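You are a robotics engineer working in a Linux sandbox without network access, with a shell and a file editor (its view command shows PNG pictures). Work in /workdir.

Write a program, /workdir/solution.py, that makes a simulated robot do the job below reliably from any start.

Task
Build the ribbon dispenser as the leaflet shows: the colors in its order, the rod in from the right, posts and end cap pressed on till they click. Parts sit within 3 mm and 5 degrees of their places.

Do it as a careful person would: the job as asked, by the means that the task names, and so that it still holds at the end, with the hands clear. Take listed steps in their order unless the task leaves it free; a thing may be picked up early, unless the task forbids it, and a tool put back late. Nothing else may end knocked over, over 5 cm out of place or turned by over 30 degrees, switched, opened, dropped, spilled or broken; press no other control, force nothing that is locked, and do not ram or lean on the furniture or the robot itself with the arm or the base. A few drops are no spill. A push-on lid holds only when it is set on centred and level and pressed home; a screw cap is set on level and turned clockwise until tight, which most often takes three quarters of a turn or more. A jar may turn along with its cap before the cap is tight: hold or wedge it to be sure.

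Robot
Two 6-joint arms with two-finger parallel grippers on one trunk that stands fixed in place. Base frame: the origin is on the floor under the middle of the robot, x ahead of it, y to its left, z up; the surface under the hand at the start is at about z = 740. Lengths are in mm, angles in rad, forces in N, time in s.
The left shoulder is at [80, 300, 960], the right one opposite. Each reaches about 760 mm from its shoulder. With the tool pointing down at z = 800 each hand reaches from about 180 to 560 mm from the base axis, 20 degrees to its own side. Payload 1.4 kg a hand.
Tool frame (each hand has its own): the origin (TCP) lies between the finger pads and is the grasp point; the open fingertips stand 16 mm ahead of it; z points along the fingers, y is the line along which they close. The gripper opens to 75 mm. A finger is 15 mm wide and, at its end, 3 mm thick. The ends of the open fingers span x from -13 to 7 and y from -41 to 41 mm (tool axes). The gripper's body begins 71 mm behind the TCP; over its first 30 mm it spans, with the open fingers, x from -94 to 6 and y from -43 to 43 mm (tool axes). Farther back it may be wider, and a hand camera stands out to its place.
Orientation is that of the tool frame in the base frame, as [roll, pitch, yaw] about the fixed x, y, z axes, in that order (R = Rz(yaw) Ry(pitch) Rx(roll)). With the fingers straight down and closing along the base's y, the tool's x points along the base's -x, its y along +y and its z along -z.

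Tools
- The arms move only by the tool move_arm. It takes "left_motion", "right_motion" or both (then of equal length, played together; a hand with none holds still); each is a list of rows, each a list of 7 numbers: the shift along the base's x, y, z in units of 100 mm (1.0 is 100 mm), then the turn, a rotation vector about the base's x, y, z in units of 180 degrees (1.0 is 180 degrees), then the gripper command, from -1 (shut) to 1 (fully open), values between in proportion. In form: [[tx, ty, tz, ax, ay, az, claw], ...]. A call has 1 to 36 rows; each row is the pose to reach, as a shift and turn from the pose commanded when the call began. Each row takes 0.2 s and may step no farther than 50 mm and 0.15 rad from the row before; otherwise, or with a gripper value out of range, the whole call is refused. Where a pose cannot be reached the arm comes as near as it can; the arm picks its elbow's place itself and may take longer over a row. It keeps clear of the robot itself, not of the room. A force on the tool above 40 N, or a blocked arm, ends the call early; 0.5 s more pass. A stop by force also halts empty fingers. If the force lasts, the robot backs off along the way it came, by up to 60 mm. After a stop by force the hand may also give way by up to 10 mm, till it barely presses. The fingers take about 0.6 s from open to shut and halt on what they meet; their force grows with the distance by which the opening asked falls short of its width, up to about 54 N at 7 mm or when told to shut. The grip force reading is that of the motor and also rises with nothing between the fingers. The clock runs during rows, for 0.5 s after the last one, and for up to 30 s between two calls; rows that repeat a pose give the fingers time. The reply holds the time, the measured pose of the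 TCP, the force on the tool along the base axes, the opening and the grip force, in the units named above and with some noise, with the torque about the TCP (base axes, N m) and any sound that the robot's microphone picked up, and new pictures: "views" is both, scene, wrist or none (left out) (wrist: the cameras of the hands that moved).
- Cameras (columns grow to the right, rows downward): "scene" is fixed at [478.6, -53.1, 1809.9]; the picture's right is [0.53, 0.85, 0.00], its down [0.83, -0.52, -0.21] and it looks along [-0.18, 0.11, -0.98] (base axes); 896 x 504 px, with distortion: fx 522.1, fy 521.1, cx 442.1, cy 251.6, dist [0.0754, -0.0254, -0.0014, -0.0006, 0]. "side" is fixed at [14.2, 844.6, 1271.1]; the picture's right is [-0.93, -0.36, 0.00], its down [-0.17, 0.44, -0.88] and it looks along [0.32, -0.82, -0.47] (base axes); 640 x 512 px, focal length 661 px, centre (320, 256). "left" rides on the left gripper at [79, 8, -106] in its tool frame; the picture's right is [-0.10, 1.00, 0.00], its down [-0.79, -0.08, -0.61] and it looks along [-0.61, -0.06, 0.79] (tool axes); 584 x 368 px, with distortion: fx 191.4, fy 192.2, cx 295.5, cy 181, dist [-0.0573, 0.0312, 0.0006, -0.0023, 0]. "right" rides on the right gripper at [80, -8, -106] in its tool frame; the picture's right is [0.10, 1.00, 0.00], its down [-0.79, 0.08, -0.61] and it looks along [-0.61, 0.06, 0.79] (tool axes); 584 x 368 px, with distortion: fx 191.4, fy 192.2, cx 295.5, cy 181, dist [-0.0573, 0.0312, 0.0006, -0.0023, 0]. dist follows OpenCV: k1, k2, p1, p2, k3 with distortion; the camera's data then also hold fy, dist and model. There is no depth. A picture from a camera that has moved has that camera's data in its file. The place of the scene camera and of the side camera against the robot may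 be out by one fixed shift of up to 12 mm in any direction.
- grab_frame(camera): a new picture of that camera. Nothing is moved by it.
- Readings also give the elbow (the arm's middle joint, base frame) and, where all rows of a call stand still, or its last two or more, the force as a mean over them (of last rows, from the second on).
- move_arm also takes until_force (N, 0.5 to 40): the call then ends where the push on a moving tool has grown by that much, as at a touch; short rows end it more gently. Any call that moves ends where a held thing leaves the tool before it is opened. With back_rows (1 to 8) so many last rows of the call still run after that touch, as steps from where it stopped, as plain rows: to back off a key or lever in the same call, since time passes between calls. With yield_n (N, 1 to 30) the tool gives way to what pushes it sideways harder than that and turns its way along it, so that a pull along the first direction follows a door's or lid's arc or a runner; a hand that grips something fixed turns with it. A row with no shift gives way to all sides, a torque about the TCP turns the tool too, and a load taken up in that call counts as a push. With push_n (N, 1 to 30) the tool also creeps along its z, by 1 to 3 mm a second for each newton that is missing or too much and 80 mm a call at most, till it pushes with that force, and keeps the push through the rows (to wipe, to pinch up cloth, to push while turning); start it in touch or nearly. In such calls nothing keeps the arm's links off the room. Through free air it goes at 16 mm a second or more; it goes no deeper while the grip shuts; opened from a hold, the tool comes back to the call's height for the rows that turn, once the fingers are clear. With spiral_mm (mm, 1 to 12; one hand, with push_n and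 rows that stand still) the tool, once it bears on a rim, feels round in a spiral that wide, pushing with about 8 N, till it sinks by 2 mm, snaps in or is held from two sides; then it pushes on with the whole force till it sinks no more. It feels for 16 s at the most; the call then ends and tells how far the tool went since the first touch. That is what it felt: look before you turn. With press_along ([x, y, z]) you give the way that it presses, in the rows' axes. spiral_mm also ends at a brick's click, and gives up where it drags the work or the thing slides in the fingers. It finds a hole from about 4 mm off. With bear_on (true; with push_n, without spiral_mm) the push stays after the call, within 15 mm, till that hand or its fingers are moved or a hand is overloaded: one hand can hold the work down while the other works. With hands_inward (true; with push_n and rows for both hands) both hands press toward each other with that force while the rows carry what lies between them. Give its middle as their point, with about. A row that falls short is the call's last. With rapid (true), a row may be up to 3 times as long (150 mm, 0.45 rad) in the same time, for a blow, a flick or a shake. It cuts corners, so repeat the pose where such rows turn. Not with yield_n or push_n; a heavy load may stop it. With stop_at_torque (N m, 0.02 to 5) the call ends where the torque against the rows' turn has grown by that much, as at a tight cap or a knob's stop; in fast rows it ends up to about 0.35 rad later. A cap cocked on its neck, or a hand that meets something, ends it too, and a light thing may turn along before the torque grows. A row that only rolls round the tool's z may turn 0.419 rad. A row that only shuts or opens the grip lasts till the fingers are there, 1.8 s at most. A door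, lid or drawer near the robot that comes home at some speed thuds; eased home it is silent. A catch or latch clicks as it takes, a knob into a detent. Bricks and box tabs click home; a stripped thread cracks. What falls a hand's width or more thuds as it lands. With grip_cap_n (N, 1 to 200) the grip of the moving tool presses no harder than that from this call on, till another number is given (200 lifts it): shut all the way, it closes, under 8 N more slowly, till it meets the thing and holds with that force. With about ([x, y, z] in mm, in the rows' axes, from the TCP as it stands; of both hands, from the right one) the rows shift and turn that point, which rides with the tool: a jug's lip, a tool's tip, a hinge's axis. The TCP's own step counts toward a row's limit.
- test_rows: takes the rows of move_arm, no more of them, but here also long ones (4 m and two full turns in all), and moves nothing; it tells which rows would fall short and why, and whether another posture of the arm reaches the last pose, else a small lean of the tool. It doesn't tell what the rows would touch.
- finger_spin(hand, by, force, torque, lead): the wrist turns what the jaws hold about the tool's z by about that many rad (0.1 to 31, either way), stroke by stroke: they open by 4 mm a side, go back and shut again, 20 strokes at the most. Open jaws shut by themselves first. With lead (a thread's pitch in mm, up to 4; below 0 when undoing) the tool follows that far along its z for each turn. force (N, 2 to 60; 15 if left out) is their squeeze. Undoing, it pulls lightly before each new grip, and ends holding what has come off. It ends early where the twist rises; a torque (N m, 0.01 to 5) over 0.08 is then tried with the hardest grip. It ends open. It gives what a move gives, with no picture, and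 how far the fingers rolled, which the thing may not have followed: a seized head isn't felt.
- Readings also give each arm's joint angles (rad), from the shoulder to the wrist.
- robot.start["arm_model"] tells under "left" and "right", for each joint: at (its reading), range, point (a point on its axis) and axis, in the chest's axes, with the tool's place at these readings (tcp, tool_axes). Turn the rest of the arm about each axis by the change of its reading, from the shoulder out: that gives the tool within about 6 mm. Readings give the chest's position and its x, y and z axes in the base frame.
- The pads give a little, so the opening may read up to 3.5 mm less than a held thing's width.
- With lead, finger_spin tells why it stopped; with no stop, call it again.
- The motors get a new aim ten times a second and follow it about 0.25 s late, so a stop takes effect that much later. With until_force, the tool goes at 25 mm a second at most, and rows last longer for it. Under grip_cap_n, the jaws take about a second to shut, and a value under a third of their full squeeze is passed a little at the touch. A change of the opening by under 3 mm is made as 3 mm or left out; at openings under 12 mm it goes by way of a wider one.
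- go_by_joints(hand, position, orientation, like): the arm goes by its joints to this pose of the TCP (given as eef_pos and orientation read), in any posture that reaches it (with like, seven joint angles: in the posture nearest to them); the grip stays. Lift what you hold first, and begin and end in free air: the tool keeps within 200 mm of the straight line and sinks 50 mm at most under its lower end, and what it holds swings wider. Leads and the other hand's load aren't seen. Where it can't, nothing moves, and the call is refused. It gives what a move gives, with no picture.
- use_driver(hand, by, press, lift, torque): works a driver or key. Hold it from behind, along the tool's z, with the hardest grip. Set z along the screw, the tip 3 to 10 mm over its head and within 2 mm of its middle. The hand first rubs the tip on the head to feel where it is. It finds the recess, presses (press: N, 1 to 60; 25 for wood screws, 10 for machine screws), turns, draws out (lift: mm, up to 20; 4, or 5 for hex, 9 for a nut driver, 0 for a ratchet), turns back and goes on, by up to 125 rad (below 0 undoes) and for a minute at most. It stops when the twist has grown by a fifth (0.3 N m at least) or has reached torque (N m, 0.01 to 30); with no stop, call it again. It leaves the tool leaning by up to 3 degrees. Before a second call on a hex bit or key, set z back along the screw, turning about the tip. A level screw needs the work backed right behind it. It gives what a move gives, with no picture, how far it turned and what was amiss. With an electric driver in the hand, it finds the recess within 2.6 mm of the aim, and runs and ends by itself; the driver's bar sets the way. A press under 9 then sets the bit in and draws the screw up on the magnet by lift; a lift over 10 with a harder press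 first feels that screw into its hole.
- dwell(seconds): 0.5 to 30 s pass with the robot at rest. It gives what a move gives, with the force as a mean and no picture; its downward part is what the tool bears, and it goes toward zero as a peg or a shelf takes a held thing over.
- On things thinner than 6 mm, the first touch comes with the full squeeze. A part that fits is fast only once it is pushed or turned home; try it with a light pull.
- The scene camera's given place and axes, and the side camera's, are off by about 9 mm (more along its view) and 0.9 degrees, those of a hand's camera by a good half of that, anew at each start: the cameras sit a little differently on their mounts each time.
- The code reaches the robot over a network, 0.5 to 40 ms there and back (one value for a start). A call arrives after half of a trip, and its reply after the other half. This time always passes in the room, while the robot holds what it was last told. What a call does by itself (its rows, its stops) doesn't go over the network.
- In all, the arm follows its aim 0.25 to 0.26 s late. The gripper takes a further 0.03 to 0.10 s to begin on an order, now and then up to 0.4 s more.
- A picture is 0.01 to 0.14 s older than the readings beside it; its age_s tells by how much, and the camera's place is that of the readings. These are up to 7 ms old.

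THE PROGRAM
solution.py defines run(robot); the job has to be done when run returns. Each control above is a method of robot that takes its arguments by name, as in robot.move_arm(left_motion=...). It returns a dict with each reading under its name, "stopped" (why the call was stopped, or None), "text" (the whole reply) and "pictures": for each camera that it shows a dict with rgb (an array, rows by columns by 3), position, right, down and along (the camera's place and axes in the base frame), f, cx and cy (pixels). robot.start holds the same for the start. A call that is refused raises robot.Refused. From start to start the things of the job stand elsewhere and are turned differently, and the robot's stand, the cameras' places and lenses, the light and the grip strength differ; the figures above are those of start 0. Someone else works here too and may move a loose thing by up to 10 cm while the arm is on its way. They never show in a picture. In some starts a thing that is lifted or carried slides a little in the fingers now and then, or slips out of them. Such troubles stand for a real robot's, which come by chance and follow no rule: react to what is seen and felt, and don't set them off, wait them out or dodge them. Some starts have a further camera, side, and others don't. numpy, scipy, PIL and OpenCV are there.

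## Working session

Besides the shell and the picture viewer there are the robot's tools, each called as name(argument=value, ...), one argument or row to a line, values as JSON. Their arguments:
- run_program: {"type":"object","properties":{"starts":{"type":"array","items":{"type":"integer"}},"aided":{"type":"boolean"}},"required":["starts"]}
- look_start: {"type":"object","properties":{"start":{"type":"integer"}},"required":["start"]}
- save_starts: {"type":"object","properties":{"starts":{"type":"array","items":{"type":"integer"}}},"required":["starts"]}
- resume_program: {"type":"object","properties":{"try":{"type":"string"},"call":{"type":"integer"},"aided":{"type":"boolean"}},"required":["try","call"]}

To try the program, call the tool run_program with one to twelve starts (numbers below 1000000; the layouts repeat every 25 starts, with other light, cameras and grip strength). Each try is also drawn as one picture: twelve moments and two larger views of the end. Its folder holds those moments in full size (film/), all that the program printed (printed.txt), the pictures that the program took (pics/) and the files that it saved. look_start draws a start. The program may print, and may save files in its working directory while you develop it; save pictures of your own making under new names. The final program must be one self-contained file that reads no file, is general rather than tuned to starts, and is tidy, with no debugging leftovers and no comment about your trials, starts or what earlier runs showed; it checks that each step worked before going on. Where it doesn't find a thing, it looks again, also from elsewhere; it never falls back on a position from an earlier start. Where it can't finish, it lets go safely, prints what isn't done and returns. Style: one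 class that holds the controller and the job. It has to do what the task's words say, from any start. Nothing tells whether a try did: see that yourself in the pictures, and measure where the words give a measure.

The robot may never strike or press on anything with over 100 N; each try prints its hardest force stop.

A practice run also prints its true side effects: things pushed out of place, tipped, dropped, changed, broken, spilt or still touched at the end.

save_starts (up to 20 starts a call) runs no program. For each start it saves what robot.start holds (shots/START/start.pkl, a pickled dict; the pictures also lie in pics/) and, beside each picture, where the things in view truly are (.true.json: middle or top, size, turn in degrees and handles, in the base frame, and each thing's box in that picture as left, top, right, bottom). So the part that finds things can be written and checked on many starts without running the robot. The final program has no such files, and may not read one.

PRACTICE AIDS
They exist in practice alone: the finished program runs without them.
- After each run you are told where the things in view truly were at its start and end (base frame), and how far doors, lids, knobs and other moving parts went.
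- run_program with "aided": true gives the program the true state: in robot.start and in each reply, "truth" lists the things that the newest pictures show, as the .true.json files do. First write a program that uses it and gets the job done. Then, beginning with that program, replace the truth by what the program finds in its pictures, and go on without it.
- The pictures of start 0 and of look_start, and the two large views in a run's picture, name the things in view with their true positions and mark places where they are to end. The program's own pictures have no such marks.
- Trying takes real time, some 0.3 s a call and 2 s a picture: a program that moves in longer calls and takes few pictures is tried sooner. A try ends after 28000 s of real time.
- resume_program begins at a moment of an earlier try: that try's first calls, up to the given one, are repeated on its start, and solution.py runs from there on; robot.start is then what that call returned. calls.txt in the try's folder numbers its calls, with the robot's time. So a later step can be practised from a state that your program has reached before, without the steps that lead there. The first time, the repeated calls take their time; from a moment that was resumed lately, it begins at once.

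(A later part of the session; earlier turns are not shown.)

```bash
cd /workdir && cat src/d_belief.py src/d_ground.py
```

```text
# ---------------------------------------------------------------- where things are

FEW_EDGES = 5


class Arm(Body):
    """A hand. Its frame follows from the motors' readings and the arm's faults, which the pictures tell.

    The faults: six joint offsets, six joint sags per N m, the mount's shift and turn, and a rest in the tool's axes.
    """

    USUAL = np.r_[np.array([0, 5, -1, 8, 0, 0, 0, 0.7, 0.4, 8.7, 15, 0]) / 1000, 0, 0, 0, 0, -0.0142, 0, np.zeros(6)]
    REST = sigma(0.42, 0.09)
    SPREAD = np.r_[np.array([6, 9, 9, 48, 22, 28, 0.01, 0.5, 0.8, 3, 3, 0.01]) / 1000, sigma(1.3, (0.15, 0.25, 0.03)), REST]
    BACKLASH = np.array([2.1, 0.3, 0.1, 0.5, 0.5, 0.6]) / 1000

    def __init__(self, name, side):
        super().__init__(name, palm_shape())
        self.side, self.shoulder = side, frame((60.0, 300.0 * side, 960.0))
        self.fingers = [Body("finger", finger_shape(s), parent=self) for s in (-1, 1)]
        self.camera = Body(name, parent=self)
        self.faults, self.slack = self.USUAL.copy(), np.zeros(6)
        self.q = joints(side, frame((430.0, 320.0 * side, 850.0), TOOL_DOWN))
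        middle, points, axes = chain(side, self.q)
        self.levers = np.cross(axes, middle[:3, 3] - points).T
        self.faults[12:15] = middle[:3, 3] - self.tool(self.q)[:3, 3]
        self.local = self.tool(self.q)
        self.usual, self.spread = self.faults.copy(), self.prior()
        self.width, self.opening, self.views = 75.0, 75.0, 0
        self.held, self.seat, self.grasp, self.mishaps = None, None, 0.0, 0
        self.command, self.heading, self.astray = self.q, np.zeros(6), False
        self.aim, self.load = self.q, np.zeros(6)
        self.droop, self.friction = np.zeros(6), np.array([3, 10, 5, 3, 4, 5]) / 1000

    def prior(self):
        """The faults' covariance: together they leave the TCP nearly right in the middle of the work space."""
        tie = np.eye(24)
        tie[12:15] -= (adjoint(frame(-self.place)) @ self.twists())[:3]
        tie[12:15, 12:15], tie[12:15, 18:] = np.eye(3), 0
        return tie @ np.diag(self.SPREAD ** 2) @ tie.T

    def oddness(self):
        """How unlikely the faults are that the arm is thought to have; about 20 is to be expected."""
        return (self.faults - self.usual) @ np.linalg.solve(self.spread, self.faults - self.usual)

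    def bend(self, q):
        """By how much the joints truly differ from the readings q."""
        return self.faults[:6] + self.faults[6:12] * gravity_torques(self.side, q) - self.BACKLASH * self.slack

    def mount(self):
        return self.shoulder @ nudge(self.faults[12:18]) @ inv(self.shoulder)

    def shortfall(self, q):
        """The readings make up for the joints' offsets by a shift that fades as the arm stretches. Gives what is lost of it."""
        shift, fold = -self.levers @ self.faults[:6], q[..., 2] - ELBOW_STRAIGHT
        swing, lean = q[..., 0], q[..., 1] + fold / 2
        outward = np.sin(lean) * (np.cos(swing) * shift[0] + np.sin(swing) * shift[1]) + np.cos(lean) * shift[2]
        return 1.25 * np.clip(1 - 22 * fold / (np.abs(outward) + 1e-6), 0, 1)[..., None] * shift

    def tool(self, q):
        return shifted(self.mount() @ chain(self.side, q + self.bend(q))[0] @ nudge(self.faults[18:]), -self.shortfall(q))

    def unsagged(self, frames, rounds):
        """The joint readings for one tool frame or an array of them, apart from the joints' sag."""
        frames, lost = inv(self.mount()) @ frames @ inv(nudge(self.faults[18:])), 0
        for _ in range(rounds):
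            q = joints(self.side, shifted(frames, lost)) - self.faults[:6]
            lost = self.shortfall(q)
            if not lost.any():
                break
        return q

    def readings_for(self, M):
        """The joint readings at which the tool truly is at M, or as near to it as the limits allow."""
        q = self.unsagged(M, 7)
        return np.clip(q + self.faults[:6] - self.bend(q), JOINT_LOW + (0, 0, 0.4, 0, 0, 0), JOINT_HIGH)

    def room(self, frames):
        """For an array of tool frames: the angle left to the nearest limit. Below 0 a frame is out of reach."""
        q = self.unsagged(frames, 3)
        return np.minimum(np.minimum(q - JOINT_LOW, JOINT_HIGH - q).min(-1), (q[..., 2] - ELBOW_STRAIGHT - 0.35) / 2)

    def twists(self):
        _, points, axes = chain(self.side, self.q + self.bend(self.q))
        turns = adjoint(self.mount()) @ np.vstack([np.cross(points, axes).T, axes.T])
        return np.hstack([turns, turns * gravity_torques(self.side, self.q), adjoint(self.shoulder), adjoint(self.local)])

    def correct(self, d):
        self.faults += d
        self.local = self.tool(self.q)

    def yielding(self, q, wrench):
        """By how much the command has to lead the joints q for the TCP to give a force (N) and a torque (N m)."""
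        M, points, axes = chain(self.side, q)
        torques = np.cross(axes, M[:3, 3] - points) @ wrench[:3] / 1000 + axes @ wrench[3:]
        return torques * (1 / JOINT_STIFFNESS + self.faults[6:12])

    def balls(self, q):
        """The arm at readings q as balls: rows of x, y, z and radius."""
        M, points, axes = chain(self.side, q)
        links = np.concatenate([np.linspace(a, b, 5) for a, b in zip(points[1:4], points[2:5])] + [[points[4] + 55 * axes[4]]])
        return np.r_[np.c_[links, np.full(len(links), 48.0)], np.c_[apply(M, HAND_BALLS[:, :3]), HAND_BALLS[:, 3]]]

    def set_width(self, width):
        self.width = width
        for finger, s in zip(self.fingers, (-1, 1)):
            finger.local = frame((0, s * width / 2, 0))


class Belief:
    """An extended Kalman filter over the frames of bodies, fed by the edges that pictures show."""

    def __init__(self):
        self.cov, self.bodies = np.zeros((0, 0)), []
        self.random = np.random.default_rng(0)

    def add(self, body, cov):
        n = len(self.cov)
        body.state = slice(n, n + len(cov))
        self.cov = np.pad(self.cov, (0, len(cov)))
        self.cov[n:, n:] = cov
        self.bodies.append(body)

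    def put(self, body, pose, parent=None):
        """Forget where the body was: it is now just at `pose`, and rides on `parent`."""
        if body.state is None:
            self.add(body, np.zeros((6, 6)))
        body.parent, body.local = parent, pose if parent is None else inv(parent.pose) @ pose
        self.cov[body.state], self.cov[:, body.state] = 0, 0

    def forget(self, arm):
        """Start afresh on an arm's faults and its camera's mount."""
        arm.correct(arm.usual - arm.faults)
        self.cov[arm.state], self.cov[:, arm.state] = 0, 0
        self.cov[arm.state, arm.state], arm.views = arm.spread, 0
        self.loosen(arm.camera, sigma((4.5, 4.5, 8), 0.4))

    def loosen(self, body, spread):
        """Add to the doubt about a body's frame: six standard deviations, or a matrix whose columns are such motions."""
        spread = np.diag(spread) if spread.ndim == 1 else spread
        self.cov[body.state, body.state][-6:, -6:] += spread @ spread.T

    def copy(self):
        return self.cov.copy(), [(b, b.parent, b.local, b.faults.copy() if isinstance(b, Arm) else None) for b in self.bodies]

    def restore(self, copy):
        self.cov = copy[0].copy()
        for body, body.parent, body.local, faults in copy[1]:
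            if faults is not None:
                body.faults = faults.copy()

    def moved(self, arm, q):
        """An arm has new readings; the part of its error that no fault explains is partly a new one."""
        keep = np.exp(-np.abs(q - arm.q).sum() / 0.6)
        rest = slice(arm.state.stop - 6, arm.state.stop)
        self.cov[rest] *= keep
        self.cov[:, rest] *= keep
        self.loosen(arm, arm.REST * np.sqrt(1 - keep ** 2) * (1 + np.linalg.norm(arm.shortfall(q)) / 3))
        arm.faults[18:] *= keep
        arm.slack = np.clip(arm.slack + (q - arm.q) / 0.003, -1, 1)
        arm.q = q
        arm.local = arm.tool(q)

    def motion(self, body, against):
        """How the unknowns move a body against another, in the body's axes."""
        T = np.zeros((6, len(self.cov)))
        for sign, end in ((1, body), (-1, against)):
            for link in end.line():
                if link.state is not None:
                    T[:, link.state] += sign * link.twists()
        return adjoint(inv(body.pose)) @ T

    def doubt(self, body, against):
        H = self.motion(body, against)
        return np.sqrt(np.diag(H @ self.cov @ H.T))

    def fuse(self, body, camera, local):
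        """Take in that a body's frame in a camera's is `local`, unless that is too unlikely. Gives whether it was taken in."""
        before, total = self.copy(), np.zeros(len(self.cov))
        for _ in range(3):
            H = self.motion(body, camera)
            miss, S = gap(body.pose, camera.pose @ local) + H @ total, H @ self.cov @ H.T + np.diag(sigma(1.5, 0.4) ** 2)
            gain = self.cov @ H.T @ np.linalg.inv(S)
            total += self.correct(gain @ miss - total)
        if likely := miss @ np.linalg.solve(S, miss) < 25:
            self.cov -= gain @ S @ gain.T
        else:
            self.restore(before)
        return likely

    def correct(self, step):
        for body in self.bodies:
            body.correct(step[body.state])
        return step

    def see(self, picture, bodies, scene, least=0.5, limit=30.0):
        """Fit bodies to a picture, within `limit` pixels. Gives the share of their edges that was found, and how many show.

        A fit with a share below `least` is taken back.
        """
        before, total = None, np.zeros(len(self.cov))
        for _ in range(5):
            edges = Edges(picture, bodies, scene)
            if edges.trust.sum() < FEW_EDGES:
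                share = 0.0
                break
            before = before or self.copy()
            J, H, noise = self.linearise(edges, bodies)
            S, mean = H @ self.cov @ H.T + noise, -H @ total
            reach = min(2 + 2.5 * np.sqrt(np.percentile(np.sum(J @ S * J, 1), 80)), limit)
            edges.search(reach)
            z, info, pull, share = self.best_fit(edges, J, S, mean, reach)
            gain = self.cov @ H.T @ np.linalg.inv(np.eye(len(S)) + info @ S)
            total += self.correct(gain @ (pull - info @ mean) - total)
            shift = np.sqrt(np.mean((J @ z) ** 2))
            if shift < 0.7 and reach < 8:
                break
            limit = min(3 + shift / 3, 7.0, limit)
        if share >= least:
            self.cov -= gain @ info @ (H @ self.cov)
            self.cov = (self.cov + self.cov.T) / 2
        elif before:
            self.restore(before)
        return share, edges.trust.sum()

    def confirm(self, picture, part, scene, slack, least=0.5):
        """As `see`, for a part that may have shifted by `slack` since it was last seen; that takes a share above `least`."""
        before = self.copy()
        near = self.see(picture, [part], scene)
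        if near[0] > 0.8 or near[1] < FEW_EDGES:
            return near
        after = self.copy()
        self.restore(before)
        self.loosen(part, slack)
        far = self.see(picture, [part], scene)
        if far[0] > max(0.4 + 0.6 * near[0], least):
            return far
        self.restore(after)
        return near

    def linearise(self, edges, bodies):
        """Per body seven numbers: its motion against the camera, and how much fatter than its shape it looks.

        J takes them to the edge points' moves, H takes the unknowns to them, and `noise` is what this view adds.
        """
        camera, J, H, noise = edges.picture.camera, np.zeros((len(edges.point), 7 * len(bodies))), [], []
        for k, body in enumerate(bodies):
            own, M = edges.body == k, inv(camera.pose) @ body.pose
            point, normal = edges.point[own], edges.normal[own]
            seen = apply(M, point)
            slope = np.stack([np.sum((edges.picture.pixels(seen + 0.01 * M[:3, i]) - edges.pixel[own]) * normal, 1) / 0.01
                              for i in range(3)], 1)
            J[own, 7 * k:7 * k + 7] = np.c_[slope, np.cross(point, slope), edges.outward[own]]
            H += [self.motion(body, camera), np.zeros((1, len(self.cov)))]
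            blur = 0.08 + 0.15 * np.linalg.norm(M[:3, 3]) / edges.picture.focal[0] + body.glare
            noise += [blur] * 3 + [blur / max(s.radius for s in body.solids)] * 3 + [0.25]
        return J, np.vstack(H), np.diag(noise) ** 2

    def best_fit(self, edges, J, S, mean, reach):
        """The likeliest motion z of the bodies, with the information that the edges give and the share of them found."""
        firm, weight = np.linalg.inv(S), edges.trust
        begins, first = [np.zeros(len(S))], reach / 2
        if reach > 7:
            first = max(reach / 5, 1.5)
            draws = self.random.standard_normal((400, len(S))) @ np.linalg.cholesky(S).T
            few = self.random.permutation(len(J))[:120]
            miss = (edges.offset[few] - (draws @ J[few].T)[..., None]) / first
            merit = (edges.worth[few] * np.exp(-0.5 * miss ** 2)).max(2) @ weight[few]
            begins += list(draws[np.argsort(-merit)[:8]])
        fits = []
        for z in begins:
            for width in np.geomspace(first, 0.8, 7):
                offset, suit = edges.match(J @ z, width)
                firmness = weight * suit / (0.75 * width) ** 2
                info, pull = J.T @ (J * firmness[:, None]), J.T @ (firmness * offset)
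                z = np.linalg.solve(info + firm, pull + firm @ mean)
            found = edges.match(J @ z, 1.0)[1] @ weight
            fits.append((found - 0.25 * (z - mean) @ firm @ (z - mean), z, info, pull, found / weight.sum()))
        return max(fits, key=lambda fit: fit[0])[1:]


# ---------------------------------------------------------------- room for the hands

TIGHT, FAIR, WIDE = 0, 1, 2


@functools.cache
def hand_points(width, opening):
    """Points on all that a hand sweeps as it closes from `opening` to `width`, and which of them are fingertip."""
    profile, points = np.array(FINGER[::-1]), []
    for z in (15.5, 12, 8, 4, 0, -5, -11, -18, -25, -32, -39, -45, -56, -70):
        x0, x1, inner, outer = (np.interp(z, profile[:, 0], column) for column in profile.T[1:])
        pitch = 5 if z > -12 else 12
        points += [grid(spaced(x0, x1, pitch), side * spaced(width / 2 + inner, opening / 2 + outer, pitch + 2), [z]) for side in (-1, 1)]
    points += [grid(spaced(-94, 6, 14), spaced(-48, 48, 14), [-62]), grid((-94, 6), spaced(-48, 48, 14), (-80, -100)),
               grid((-76, -44, -12), (-32, 0, 32), (-130, -160, -190)), grid((77, 97), (-18, 0, 18), (-127, -107)),
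               grid(spaced(0, 70, 12), (-8, 8), [-112])]
    points = np.concatenate(points)
    return points, points[:, 2] > -12


class Ground:
    """The height of everything as seen from above, on a grid of 1 mm, widened by several margins and, last, narrowed.

    A wall stands on the right, at y = `wall`. The tool frames in `shunned` have led to mishaps.
    """

    CORNER, SIZE, WIDENED = np.array([-100, -850]), (1150, 1700), (0, 2, 6, 14)
    # Per kind of margin, for the rest of a hand and for its fingertips: the map to use and the height to keep above it.
    MAP = np.array([(2, 1), (3, 2), (3, 3)])
    ABOVE = np.array([(4.0, 1.0), (10.0, 2.0), (16.0, 16.0)])

    def __init__(self, bodies, wall, shunned):
        self.wall, self.shunned = wall, shunned
        height = np.full(self.SIZE, TABLE, np.float32)
        for P in sorted((apply(body.pose, solid.points) for body in bodies for solid in body.solids), key=lambda P: P[:, 2].max()):
            hull = cv2.convexHull(np.round(8 * (P[:, :2] - self.CORNER)[:, ::-1]).astype(np.int32))
            cv2.fillConvexPoly(height, hull, float(P[:, 2].max()), shift=3)
        self.maps = np.stack([cv2.dilate(height, np.ones((2 * r + 1,) * 2)) for r in self.WIDENED] + [cv2.erode(height, np.ones((5, 5)))])

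    def under(self, frames, points, maps):
        """For points that ride on each of some frames: their heights, and the ground's."""
        P = apply_all(frames, points)
        i, j = (np.clip(P[..., k] - self.CORNER[k] + 0.5, 0, self.SIZE[k] - 1).astype(np.int32) for k in (0, 1))
        return P[..., 2], self.maps[maps, i, j]

    def clearance(self, frames, points, tips, margin):
        """How far each frame could sink with that margin kept."""
        own, ground = self.under(frames, points, self.MAP[margin, tips.astype(int)])
        return (own - ground - self.ABOVE[margin, tips.astype(int)]).min(1)

    def costs(self, arm, frames, width, opening, push=None, steep=1.5):
        """How awkward it is to come down to each of the tool frames, and to push that way; infinite where it cannot be done."""
        cost = np.full(len(frames), np.inf)
        clear = np.minimum(frames[:, 1, 3] + 40, frames[:, 1, 3] - frames[:, 1, :3] @ TOOL_FROM_WRIST) > self.wall + 160
        which = np.flatnonzero(clear & (frames[:, 2, 2] < -0.45) & (np.abs(frames[:, 2, 1]) < 0.55))
        room = np.minimum(arm.room(frames[which]), arm.room(shifted(frames[which], 45 * EZ)) + 0.03)
        which, room = which[room > 0.05], room[room > 0.05]
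        if len(which):
            M, hand = frames[which], hand_points(width, opening)
            strain = steep * (np.arccos(np.minimum(-M[:, 2, 2], 1)) / (45 * DEG)) ** 2
            if push is not None:
                strain = (np.linalg.norm(np.cross(M[:, :3, :3] @ TOOL_FROM_WRIST, push), axis=1) / (45 if push[2] else 90)) ** 2
            strain += sum(2 * np.exp(-np.sum(((M - bad) / (0.7, 0.7, 0.7, 30)) ** 2, (1, 2))) for bad in self.shunned)
            strain += 4 * np.maximum(0.5 + M[:, 2, :3] @ unit(-arm.camera.local[:3, 3]), 0)
            tight = self.clearance(M, *hand, TIGHT)
            squeeze = np.clip(-self.clearance(M, *hand, FAIR) / 4, 0, 1) + np.clip(1 - tight / 1.5, 0, 1)
            cost[which] = np.where(tight > 0, 0.12 / room + strain + 5 * M[:, 2, 1] ** 2 + squeeze, np.inf)
        return cost

    def holds(self, arm, part, poses, spare, push=None):
        """Per grip: the least cost of holding a part at all of the poses with `spare` mm of opening, and the turn that gives it."""
        cost = np.zeros((len(part.turns), len(part.grips)))
        for width in np.unique(part.widths):
            group = part.widths == width
            tools = (part.turns[:, None] @ part.grips[group]).reshape(-1, 4, 4)
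            for pose in poses:
                cost[:, group] += self.costs(arm, pose @ tools, width, min(width + spare, 75), push).reshape(len(part.turns), -1) / len(poses)
        return cost.min(0), cost.argmin(0)

    def landing(self, part, way):
        """The frame in which a part, about as it is, first touches the ground as it comes along a direction."""
        M = part.pose
        for stance in part.stances:
            up = M[:3, :3].T @ EZ
            ups = part.turns[:, :3, :3] @ stance[2, :3]
            if part.axis is not None:
                ups = np.array([(u @ part.axis) * part.axis + np.linalg.norm(np.cross(u, part.axis)) * unit(up - (up @ part.axis) * part.axis)
                                for u in ups])
            if np.max(ups @ up) > np.cos(9 * DEG):
                M = frame(M[:3, 3], turn_onto(M[:3, :3] @ ups[np.argmax(ups @ up)], EZ) @ M[:3, :3])
        frames = np.array([shifted(M, t * way) for t in np.arange(-25, 40, 0.25)])
        own, ground = self.under(frames, part.points, -1)
        return frames[np.argmax((own - ground).min(1) < 0.2)]

    def rests(self, part, frames):
        """Those of a part's frames at floor level in which it can be left on the table or a board, clear of other things; raised onto it."""
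        low, high = (self.under(frames, part.points, k)[1] for k in (0, 3))
        level = (high.max(1) - low.min(1) < 1) & (low.min(1) < TABLE + BOARD_TOP + 2)
        return shifted(frames[level], low[level].max(1)[:, None] * EZ)

    def space(self, spots):
        """How far the spots are from anything that stands on the table."""
        distance = cv2.distanceTransform((self.maps[0] < TABLE + 2).astype(np.uint8), cv2.DIST_L2, 5)
        return distance[tuple((spots - self.CORNER).astype(int).T)]
```

```bash
cd /workdir && sed -n 1,370p src/e_control.py
```

```text
# ---------------------------------------------------------------- the controller and the job

class Halt(Exception):
    """Something did not go as planned."""


class Builder:
    """Moves the arms, keeps track of the parts and builds the dispenser."""

    PICK_SPARE, FREE_SPARE = 16, 9

    def __init__(self, robot):
        self.robot, self.belief, self.random = robot, Belief(), np.random.default_rng(0)
        self.left, self.right = self.arms = Arm("left", 1), Arm("right", -1)
        for arm in self.arms:
            self.belief.add(arm, arm.spread)
        self.hands = [body for arm in self.arms for body in [arm] + arm.fingers]
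        self.read(robot.start)
        self.cameras = {name: Body(name) for name in ("scene", "side") if name in robot.start["pictures"]}
        for name, camera in self.cameras.items():
            self.belief.put(camera, Picture(robot.start["pictures"][name]).pose)
            self.belief.loosen(camera, sigma((9, 9, 13), 0.7))
        for arm in self.arms:
            mount = inv(chain(arm.side, arm.q)[0]) @ Picture(robot.start["pictures"][arm.name]).pose
            self.belief.put(arm.camera, arm.pose @ mount, arm)
            self.belief.forget(arm)
        self.trunk, self.leaflet = Body("trunk", trunk_shape()), Body("leaflet", leaflet_shape())
        self.leaflet.lost, self.order, self.edge, self.wall = True, None, None, -540.0
        self.base = base()
        self.spool_board, self.rod_board = Part("spool board", spool_board_shape()), Part("rod board", rod_board_shape())
        self.dividers, self.spools = [divider() for _ in RACK_X], {colour: spool(colour) for colour in RIBBONS}
        self.rod, self.cap, self.bar, self.posts = rod(), cap(), bar(), [post(), post()]
        self.parts = [self.base, self.spool_board, self.rod_board, self.bar, self.rod, *self.dividers, *self.spools.values(),
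                      self.cap, *self.posts]
        for part in self.parts:
            self.belief.put(part, flat((400, 0, TABLE), 0))
        self.seats, self.shunned, self.credible, self.confused = [], [], 65.0, False

    # ------------------------------------------------------------ moving

    def other(self, arm):
        return self.left if arm is self.right else self.right

    def call(self, control, **arguments):
        try:
            self.read(getattr(self.robot, control)(**arguments))
        except self.robot.Refused as refusal:
            self.reply = self.reply | {"stopped": f"{control} was refused: {refusal}"}

    def read(self, reply):
        self.reply = reply
        click = any(line.startswith("heard") and ("snap" in line or "click" in line) for line in reply.get("text", "").splitlines())
        for arm in self.arms:
            turn = Rotation.from_euler("xyz", reply[arm.name + "_orientation"]).as_matrix()
            self.belief.moved(arm, joints(arm.side, frame(reply[arm.name + "_eef_pos"], turn)))
            arm.set_width(reply[arm.name + "_grip_width"])
            if click and arm.seat:
                arm.seat.clicked = True

    def play(self, aims):
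        """Command lists of joint angles, one list for each moving arm."""
        paths = {arm: [arm.command] + list(path) for arm, path in aims.items()}
        rows = {arm: [] for arm in aims}
        for k in range(len(next(iter(aims.values())))):
            moves = [gap(chain(arm.side, path[k])[0], chain(arm.side, path[k + 1])[0]) for arm, path in paths.items()]
            cuts = int(max(1, *(np.ceil(max(np.linalg.norm(d[:3]) / 42, np.linalg.norm(d[3:]) / 0.13)) for d in moves)))
            for arm, path in paths.items():
                rows[arm] += list(np.linspace(path[k], path[k + 1], cuts + 1)[1:])
        for first in range(0, len(rows[arm]), 36):
            motions = {}
            for arm in aims:
                begin, motion = chain(arm.side, arm.command)[0], []
                for arm.command in rows[arm][first:first + 36]:
                    M = chain(arm.side, arm.command)[0]
                    turn = rotvec(M[:3, :3] @ begin[:3, :3].T)
                    motion.append(np.r_[(M - begin)[:3, 3] / 100, turn / np.pi, arm.opening / 37.5 - 1].tolist())
                motions[arm.name + "_motion"] = motion
            self.call("move_arm", views="none", **motions)
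            if self.reply["stopped"] or "out of reach" in self.reply["text"]:
                for arm in aims:
                    arm.command, arm.astray = arm.q, True
                raise Halt(self.reply["stopped"] or "a pose was out of reach")
            if any(map(self.emptied, self.arms)):
                raise Halt("a part has slipped out of the fingers")

    def emptied(self, arm):
        return arm.held and arm.width < 0.6 * arm.grasp

    def lead(self, arm, path):
        """Commands that take the readings along a path of joint angles, against the joints' friction and the arm's load."""
        last, aims = arm.q, []
        for arm.aim in path:
            arm.heading = np.clip(arm.heading + (arm.aim - last) / 0.002, -1, 1)
            aims.append(arm.aim + arm.droop + arm.friction * arm.heading + arm.yielding(arm.aim, arm.load))
            last = arm.aim
        return aims

    def follow(self, arm, path, free=True):
        """Go along a path of joint angles. In free air, learn from how far each joint rests behind its aim."""
        self.play({arm: self.lead(arm, path + path[-1:])})
        if free:
            behind = np.clip(path[-1] - arm.q, -0.015, 0.015)
            arm.droop += 0.25 * behind
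            arm.friction = np.clip(arm.friction + 0.1 * behind * arm.heading, 0.001, 0.02)

    def line(self, arm, M, pace, begin=None):
        """The joint angles along the tool's straight way to frame M, `pace` mm apart."""
        begin = arm.pose if begin is None else begin
        shift, turn = M[:3, 3] - begin[:3, 3], rotvec(M[:3, :3] @ begin[:3, :3].T)
        count = int(max(1, np.ceil(np.linalg.norm(shift) / pace), np.ceil(np.linalg.norm(turn) / 0.1)))
        return [arm.readings_for(frame(begin[:3, 3] + t * shift, rot(t * turn) @ begin[:3, :3])) for t in np.arange(1, count + 1) / count]

    def glide(self, arm, M, pace=12.0, free=True):
        self.follow(arm, self.line(arm, M, pace), free)

    def home_in(self, arm, M, within, lowest=-np.inf):
        """Correct a small miss of frame M until it is `within` bounds along the room's axes, and not lower than `lowest`."""
        for tries in range(4):
            miss = arm.place - M[:3, 3]
            if np.all(np.abs(miss) < within) and miss[2] > lowest:
                return True
            if tries == 3 or np.linalg.norm(miss) > 5:
                return False
            self.glide(arm, shifted(M, -0.3 * tries * miss), 4, False)

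    def relax(self, *arms):
        """Stop pressing on whatever the hands touch."""
        for arm in arms:
            arm.aim, arm.heading, arm.load = arm.q, np.zeros(6), np.zeros(6)
        self.play({arm: np.linspace(arm.command, arm.q + arm.droop, 4)[1:] for arm in arms})

    def push(self, forces):
        """Let hands, each where it was last sent, push with the given forces."""
        aims = {}
        for arm, force in forces.items():
            change = arm.yielding(arm.aim, np.r_[force, 0, 0, 0] - arm.load)
            arm.load, aims[arm] = np.r_[force, 0, 0, 0], [arm.command + t * change for t in (0.25, 0.5, 0.75, 1, 1)]
        self.play(aims)

    def jump(self, arm, q):
        """Go to joint angles by the robot's own way, after which the command is known exactly."""
        M = chain(arm.side, q)[0]
        turn = Rotation.from_matrix(M[:3, :3]).as_euler("xyz")
        self.call("go_by_joints", hand=arm.name, position=M[:3, 3].tolist(), orientation=turn.tolist())
        if self.reply["stopped"]:
            arm.command, arm.astray = arm.q, True
            raise Halt(self.reply["stopped"])
        arm.command, arm.astray = q, False

    def grip(self, arm, opening):
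        arm.opening = float(np.clip(opening, 0, 75))
        self.play({arm: [arm.command] * 2})

    def ground(self, *without):
        """The ground that the hands keep clear of; a fallen part that is not yet located may be anywhere near its last place."""
        doubts = [Body("doubt", [box((-110, 110), (-110, 110), (0, 75), "unknown")], flat((*part.place[:2], TABLE), 0))
                  for part in self.parts if part.stray and not part.sure and part not in without]
        return Ground([body for body in self.things() if body not in without and body.parent not in self.arms] + doubts, self.wall, self.shunned)

    def headroom(self, arm, frames, ground):
        """How far the hand and what it holds are above a safe height, at each of some tool frames."""
        points = hand_points(round(min(arm.width, arm.opening)), round(max(arm.width, arm.opening)))[0]
        if arm.held:
            points = np.r_[points, apply(arm.held.local, arm.held.points)]
        return ground.clearance(np.array(frames), points, np.zeros(len(points), bool), WIDE)

    def above(self, arm, M, ground):
        return shifted(M, EZ * max(0, -self.headroom(arm, [M], ground)[0]))

    def distance(self, arm, path, others=None):
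        """The least distance between an arm along a path and the other arm, as it stands or along `others`."""
        other = self.other(arm)
        own = np.concatenate([arm.balls(q) for q in path])
        rest = np.concatenate([other.balls(q) for q in others or [other.q]])
        return np.min(np.linalg.norm(own[:, None, :3] - rest[:, :3], axis=2) - own[:, 3:] - rest[:, 3])

    def route(self, arm, M, ground):
        """The joint angles on the way up, across and down to a safe height over frame M."""
        hover = self.above(arm, M, ground)
        ends = [self.above(arm, arm.pose, ground), hover]
        for _ in range(12):
            a, b = (arm.readings_for(end) for end in ends)
            lack = -self.headroom(arm, [arm.tool(q) for q in np.linspace(a, b, 2 + int(np.abs(b - a).max() / 0.06))], ground).min()
            if lack < 3:
                break
            level = min(end[2, 3] for end in ends) + lack
            ends = [shifted(end, EZ * max(0, level - end[2, 3])) for end in ends]
        steps = int(np.ceil(max(np.abs(b - a).max() / 0.12, np.abs(b - a)[:3].max() / 0.075)))
        return self.line(arm, ends[0], 25) + list(np.linspace(a, b, steps + 1)[1:]) + self.line(arm, hover, 20, ends[1])

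    def travel(self, arm, M, opening=None):
        """Go to a safe height over frame M. The other arm makes way if it has to."""
        if opening is not None:
            self.rise(arm)
            arm.opening = float(min(opening, 75))
        path = self.route(arm, M, self.ground())
        if self.distance(arm, path + [arm.readings_for(M)]) < 30 and not self.other(arm).held:
            self.park(self.other(arm))
        self.follow(arm, path)

    def rise(self, arm):
        M = self.above(arm, arm.pose, self.ground())
        if M[2, 3] > arm.place[2] + 5:
            self.glide(arm, M, 9, False)

    def parking(self, arm):
        swing, radius = (55 * DEG, 250) if arm is self.left else (-30 * DEG, 205)
        return frame(arm.shoulder[:3, 3] + rot(EZ * swing) @ (radius, 0, 10), hand_axes(swing))

    def park(self, arm):
        M = self.parking(arm)
        if np.linalg.norm(arm.place - M[:3, 3]) > 30:
            ground = self.ground()
            back = shifted(self.above(arm, arm.pose, ground), (0, 30 * arm.side, 40))
            path = self.line(arm, self.above(arm, arm.pose, ground), 25) + [arm.readings_for(back)]
            self.follow(arm, path + list(np.linspace(path[-1], arm.readings_for(M), 8)[1:]))

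    # ------------------------------------------------------------ looking

    def things(self):
        return [body for body in [self.trunk, self.leaflet] + self.parts if not any(link.lost for link in body.line())]

    def scene(self, picture, *also):
        """All that is known to be in the room of a picture; `also` counts as known, with what rides on it."""
        things = self.things()
        things += [part for part in self.parts if part not in things and (part in also or part.parent in also and not part.lost)]
        return things + picture.hands

    def shoot(self, camera):
        picture = Picture(self.robot.grab_frame(camera=camera.name)["pictures"][camera.name], camera, self.hands)
        arm = camera.parent
        if arm and arm.views < 6 and not arm.held:
            arm.views += 1
            self.belief.see(picture, arm.fingers, self.scene(picture))
        return picture

    def merit(self, picture, part, share, count):
        """How much of a picture speaks for a part where it is believed to be, given the share of its edges that was found."""
        return count * (2 * share - 1) + colour_gain(picture, part, [body for body in self.scene(picture) if body is not part])

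    def suppose(self, pictures, part, M, ground):
        """Try a guess at a part's frame against some pictures, and give its merit. With only one, the part has to lie on the ground."""
        group = [part] + [body for body in self.parts if body.parent is part and not body.lost]

        def fit(M, shift, turn, pictures, limit):
            self.belief.put(part, M)
            self.belief.loosen(part, part.play(shift, turn))
            return [self.belief.see(picture, group, self.scene(picture, part), limit=limit if picture is pictures[0] else 5 * limit)
                    for picture in pictures]

        spread = ((6, 6, 0.1), (0.03, 0.03, 4), pictures[:1], 8.0) if part.level else ((4, 4, 2), (3, 3, 12), pictures[:1], 4.5)
        if fit(M, *spread)[0][0] < 0.5:
            return 0.0
        if part.level:
            fits = fit(flat((*part.place[:2], TABLE), yaw_of(part.pose)), (40, 40, 0.1), (0.03, 0.03, 5), pictures, 4.5)
        elif len(pictures) == 1:
            fits = fit(ground.landing(part, unit(part.place - pictures[0].camera.place)), (15, 15, 0.5), (1.5, 1.5, 8), pictures, 4.5)
        else:
            fit(part.pose, 12, 12, pictures, 6.0)
            fits = fit(part.pose, 2, 3, pictures, 4.5)
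        perched = part.lost and not part.stray and apply(part.pose, part.points)[:, 2].min() > TABLE + 2 * BOARD_TOP
        if perched or max(share for share, _ in fits) < 0.55:
            return 0.0
        return sum(self.merit(picture, part, *found) for picture, found in zip(pictures, fits))

    def find(self, pictures, part, beat=4.0, within=np.inf):
        """Search pictures for a part, `within` so many mm of where it was, with more than a given merit. Gives whether it was found."""
        taken = part.refuted + [body.place for body in self.things() if body.name == part.name and body is not part]
        was, ground, before, best = part.pose, self.ground(part), self.belief.copy(), None
        for k, picture in enumerate(pictures):
            frames = guesses(picture, part, [body for body in self.scene(picture) if part not in body.line()])
            for M in [was][:len(pictures) - 1] + [M for M in frames if np.linalg.norm((M - was)[:2, 3]) < within][:40]:
                merit = self.suppose(pictures[k:] + pictures[:k], part, M, ground)
                if merit > beat and all(np.linalg.norm(part.place - place) > 12 for place in taken):
                    beat, best, seen = merit, self.belief.copy(), inv(picture.camera.pose) @ part.pose
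                self.belief.restore(before)
        if best:
            if not part.level or part.lost or not self.belief.fuse(part, picture.camera, seen):
                self.confused |= part.sure and part in (self.spool_board, self.rod_board)
                self.belief.restore(best)
            part.lost, part.sure = False, len(pictures) > 1 or not part.stray and np.linalg.norm(part.place - picture.camera.place) < 370
        return best is not None

    def check(self, picture, part):
        """Whether a picture bears out where a part is. One that fails is unsure, and lost if it fails again.

        Gloss can hide edges from one side, so a part is trusted once it was borne out from elsewhere, or found to sit in its seat.
        """
        scene = self.scene(picture)
        if part.parent in self.arms:
            if part is not self.rod or picture.camera.parent is not part.parent:
                for size in (1, 3):
                    slack = part.play((4, 0.3 / size, 4), (0.5 / size, 8, 0.5 / size), part.parent.pose) * size
                    if self.belief.confirm(picture, part, scene, slack, 0.7)[0] >= 0.5:
                        break
            return True
        share, count = self.belief.confirm(picture, part, scene, self.slack(part))
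        if part.sure and (share >= 0.42 or count < 3 * FEW_EDGES) or self.seated(part):
            return True
        if part.sure and not part.level:
            part.sure, part.doubted = np.linalg.norm(part.place - part.doubted) < 3, part.place
            return part.sure
        merit = self.merit(picture, part, share, count)
        fits = share >= 0.5 and (merit > 0 or part.parent is self.base)
        part.stray |= not fits and not part.level
        if self.find([picture], part, (1.12 if part.level else 1.3) * max(merit, 0) + 4, 30 if fits and not part.level else np.inf):
            return part.sure
        part.lost = not fits and count > 3 * FEW_EDGES and not part.sure
        part.sure = fits or part.sure and share >= 0.25
        return part.sure

    def seated(self, part):
        return any(part is seat.part for seat in self.seats)

    def study(self, picture, focus=()):
        """Fit everything to a picture, what shows largest first, and check the parts in `focus`. Gives those of them that fail."""
        missed = []
        for part in sorted(self.parts, key=lambda part: (not part.level, not part.sure, -picture.extent(part))):
            if part in focus and not part.lost:
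                missed += [] if self.check(picture, part) else [part]
            elif part in self.things() and all(link.sure for link in part.line() if link in self.parts) and not (part is self.rod and part.parent in self.arms):
                scene = self.scene(picture)
                share, count = self.belief.see(picture, [part], scene, 0.65)
                if part.level and share < 0.3 and count > 60 and self.belief.confirm(picture, part, scene, self.slack(part))[0] < 0.5:
                    self.find([picture], part, 20)
        self.confused |= any(arm.oddness() > self.credible for arm in self.arms)
        return missed

    def slack(self, part):
        return part.play((7, 7, 0.05), (0.01, 0.01, 3)) if part.level else part.play((5, 5, 2), (4, 4, 8))

    def look(self, arm, *focus):
        for part in self.study(self.shoot(arm.camera), focus):
            raise Halt(f"the {part.name} is not where it was")

    def vantage(self, arm, points, far, subject=None, shun=(), partner=None):
        """The cost and the frame of the best place from which a hand's camera sees some points on a subject, so `far` away.

        It would rather not look along the directions in `shun`, and keeps clear of the other arm on its path `partner`.
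        """
        target, other, ground = np.mean(points, 0), self.other(arm), self.ground()
        *turns, slant, aside = self.random.uniform((-180, -50, -20, 8, -35), (180, 0, 20, 36, 35), (4000, 5)).T * DEG
        distance, frames = self.random.uniform(*far, len(slant)), np.tile(np.eye(4), (len(slant), 1, 1))
        frames[:, :3, :3] = Rotation.from_euler("ZYX", np.transpose(turns)).as_matrix() @ TOOL_DOWN
        sight = (frames[:, :3, :3] @ unit(np.c_[-np.tan(slant), np.tan(aside), np.ones_like(slant)])[..., None])[..., 0]
        frames[:, :3, 3] = target - frames[:, :3, :3] @ arm.camera.local[:3, 3] - distance[:, None] * sight
        cost = ground.costs(arm, frames, 75, 75, steep=0.2) + np.abs(joints(arm.side, frames) - arm.q).max(1) / 2
        cost += distance / 120 + 2 * aside ** 2 + 4 * (slant - 0.4) ** 2 + sum(3 * (sight @ way) ** 2 for way in shun)
        good = np.flatnonzero(np.isfinite(cost))
        good = good[ground.clearance(frames[good], *hand_points(75, 75), WIDE) > 0]
        scene = [body for body in self.things() + self.hands if subject not in body.line()]
        best, here, looks, apart = (np.inf, None), (arm.local, arm.width), 0, min(30, self.distance(arm, [arm.q]) - 5)
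        for k in good[np.argsort(cost[good])][:400]:
            if cost[k] >= best[0] or looks > 60:
                break
            if partner and self.distance(arm, [arm.readings_for(frames[k])], partner) < 30:
                continue
            if other.held and self.distance(arm, self.route(arm, frames[k], ground)) < apart:
                continue
            arm.local, looks = frames[k], looks + 1
            arm.set_width(75)
            sights, seen = points - arm.camera.place, apply(inv(arm.camera.pose), points)
            outside = np.any(np.abs(seen[:, :2]) > seen[:, 2:] * HAND_FIELD, 1)
            hidden = np.mean(outside | (cast(scene, arm.camera.place, unit(sights))[0] < np.linalg.norm(sights, axis=1) - 8))
            best = min(best, (cost[k] + 5 * hidden, frames[k]), key=lambda option: option[0])
            arm.local = here[0]
            arm.set_width(here[1])
        return best
```

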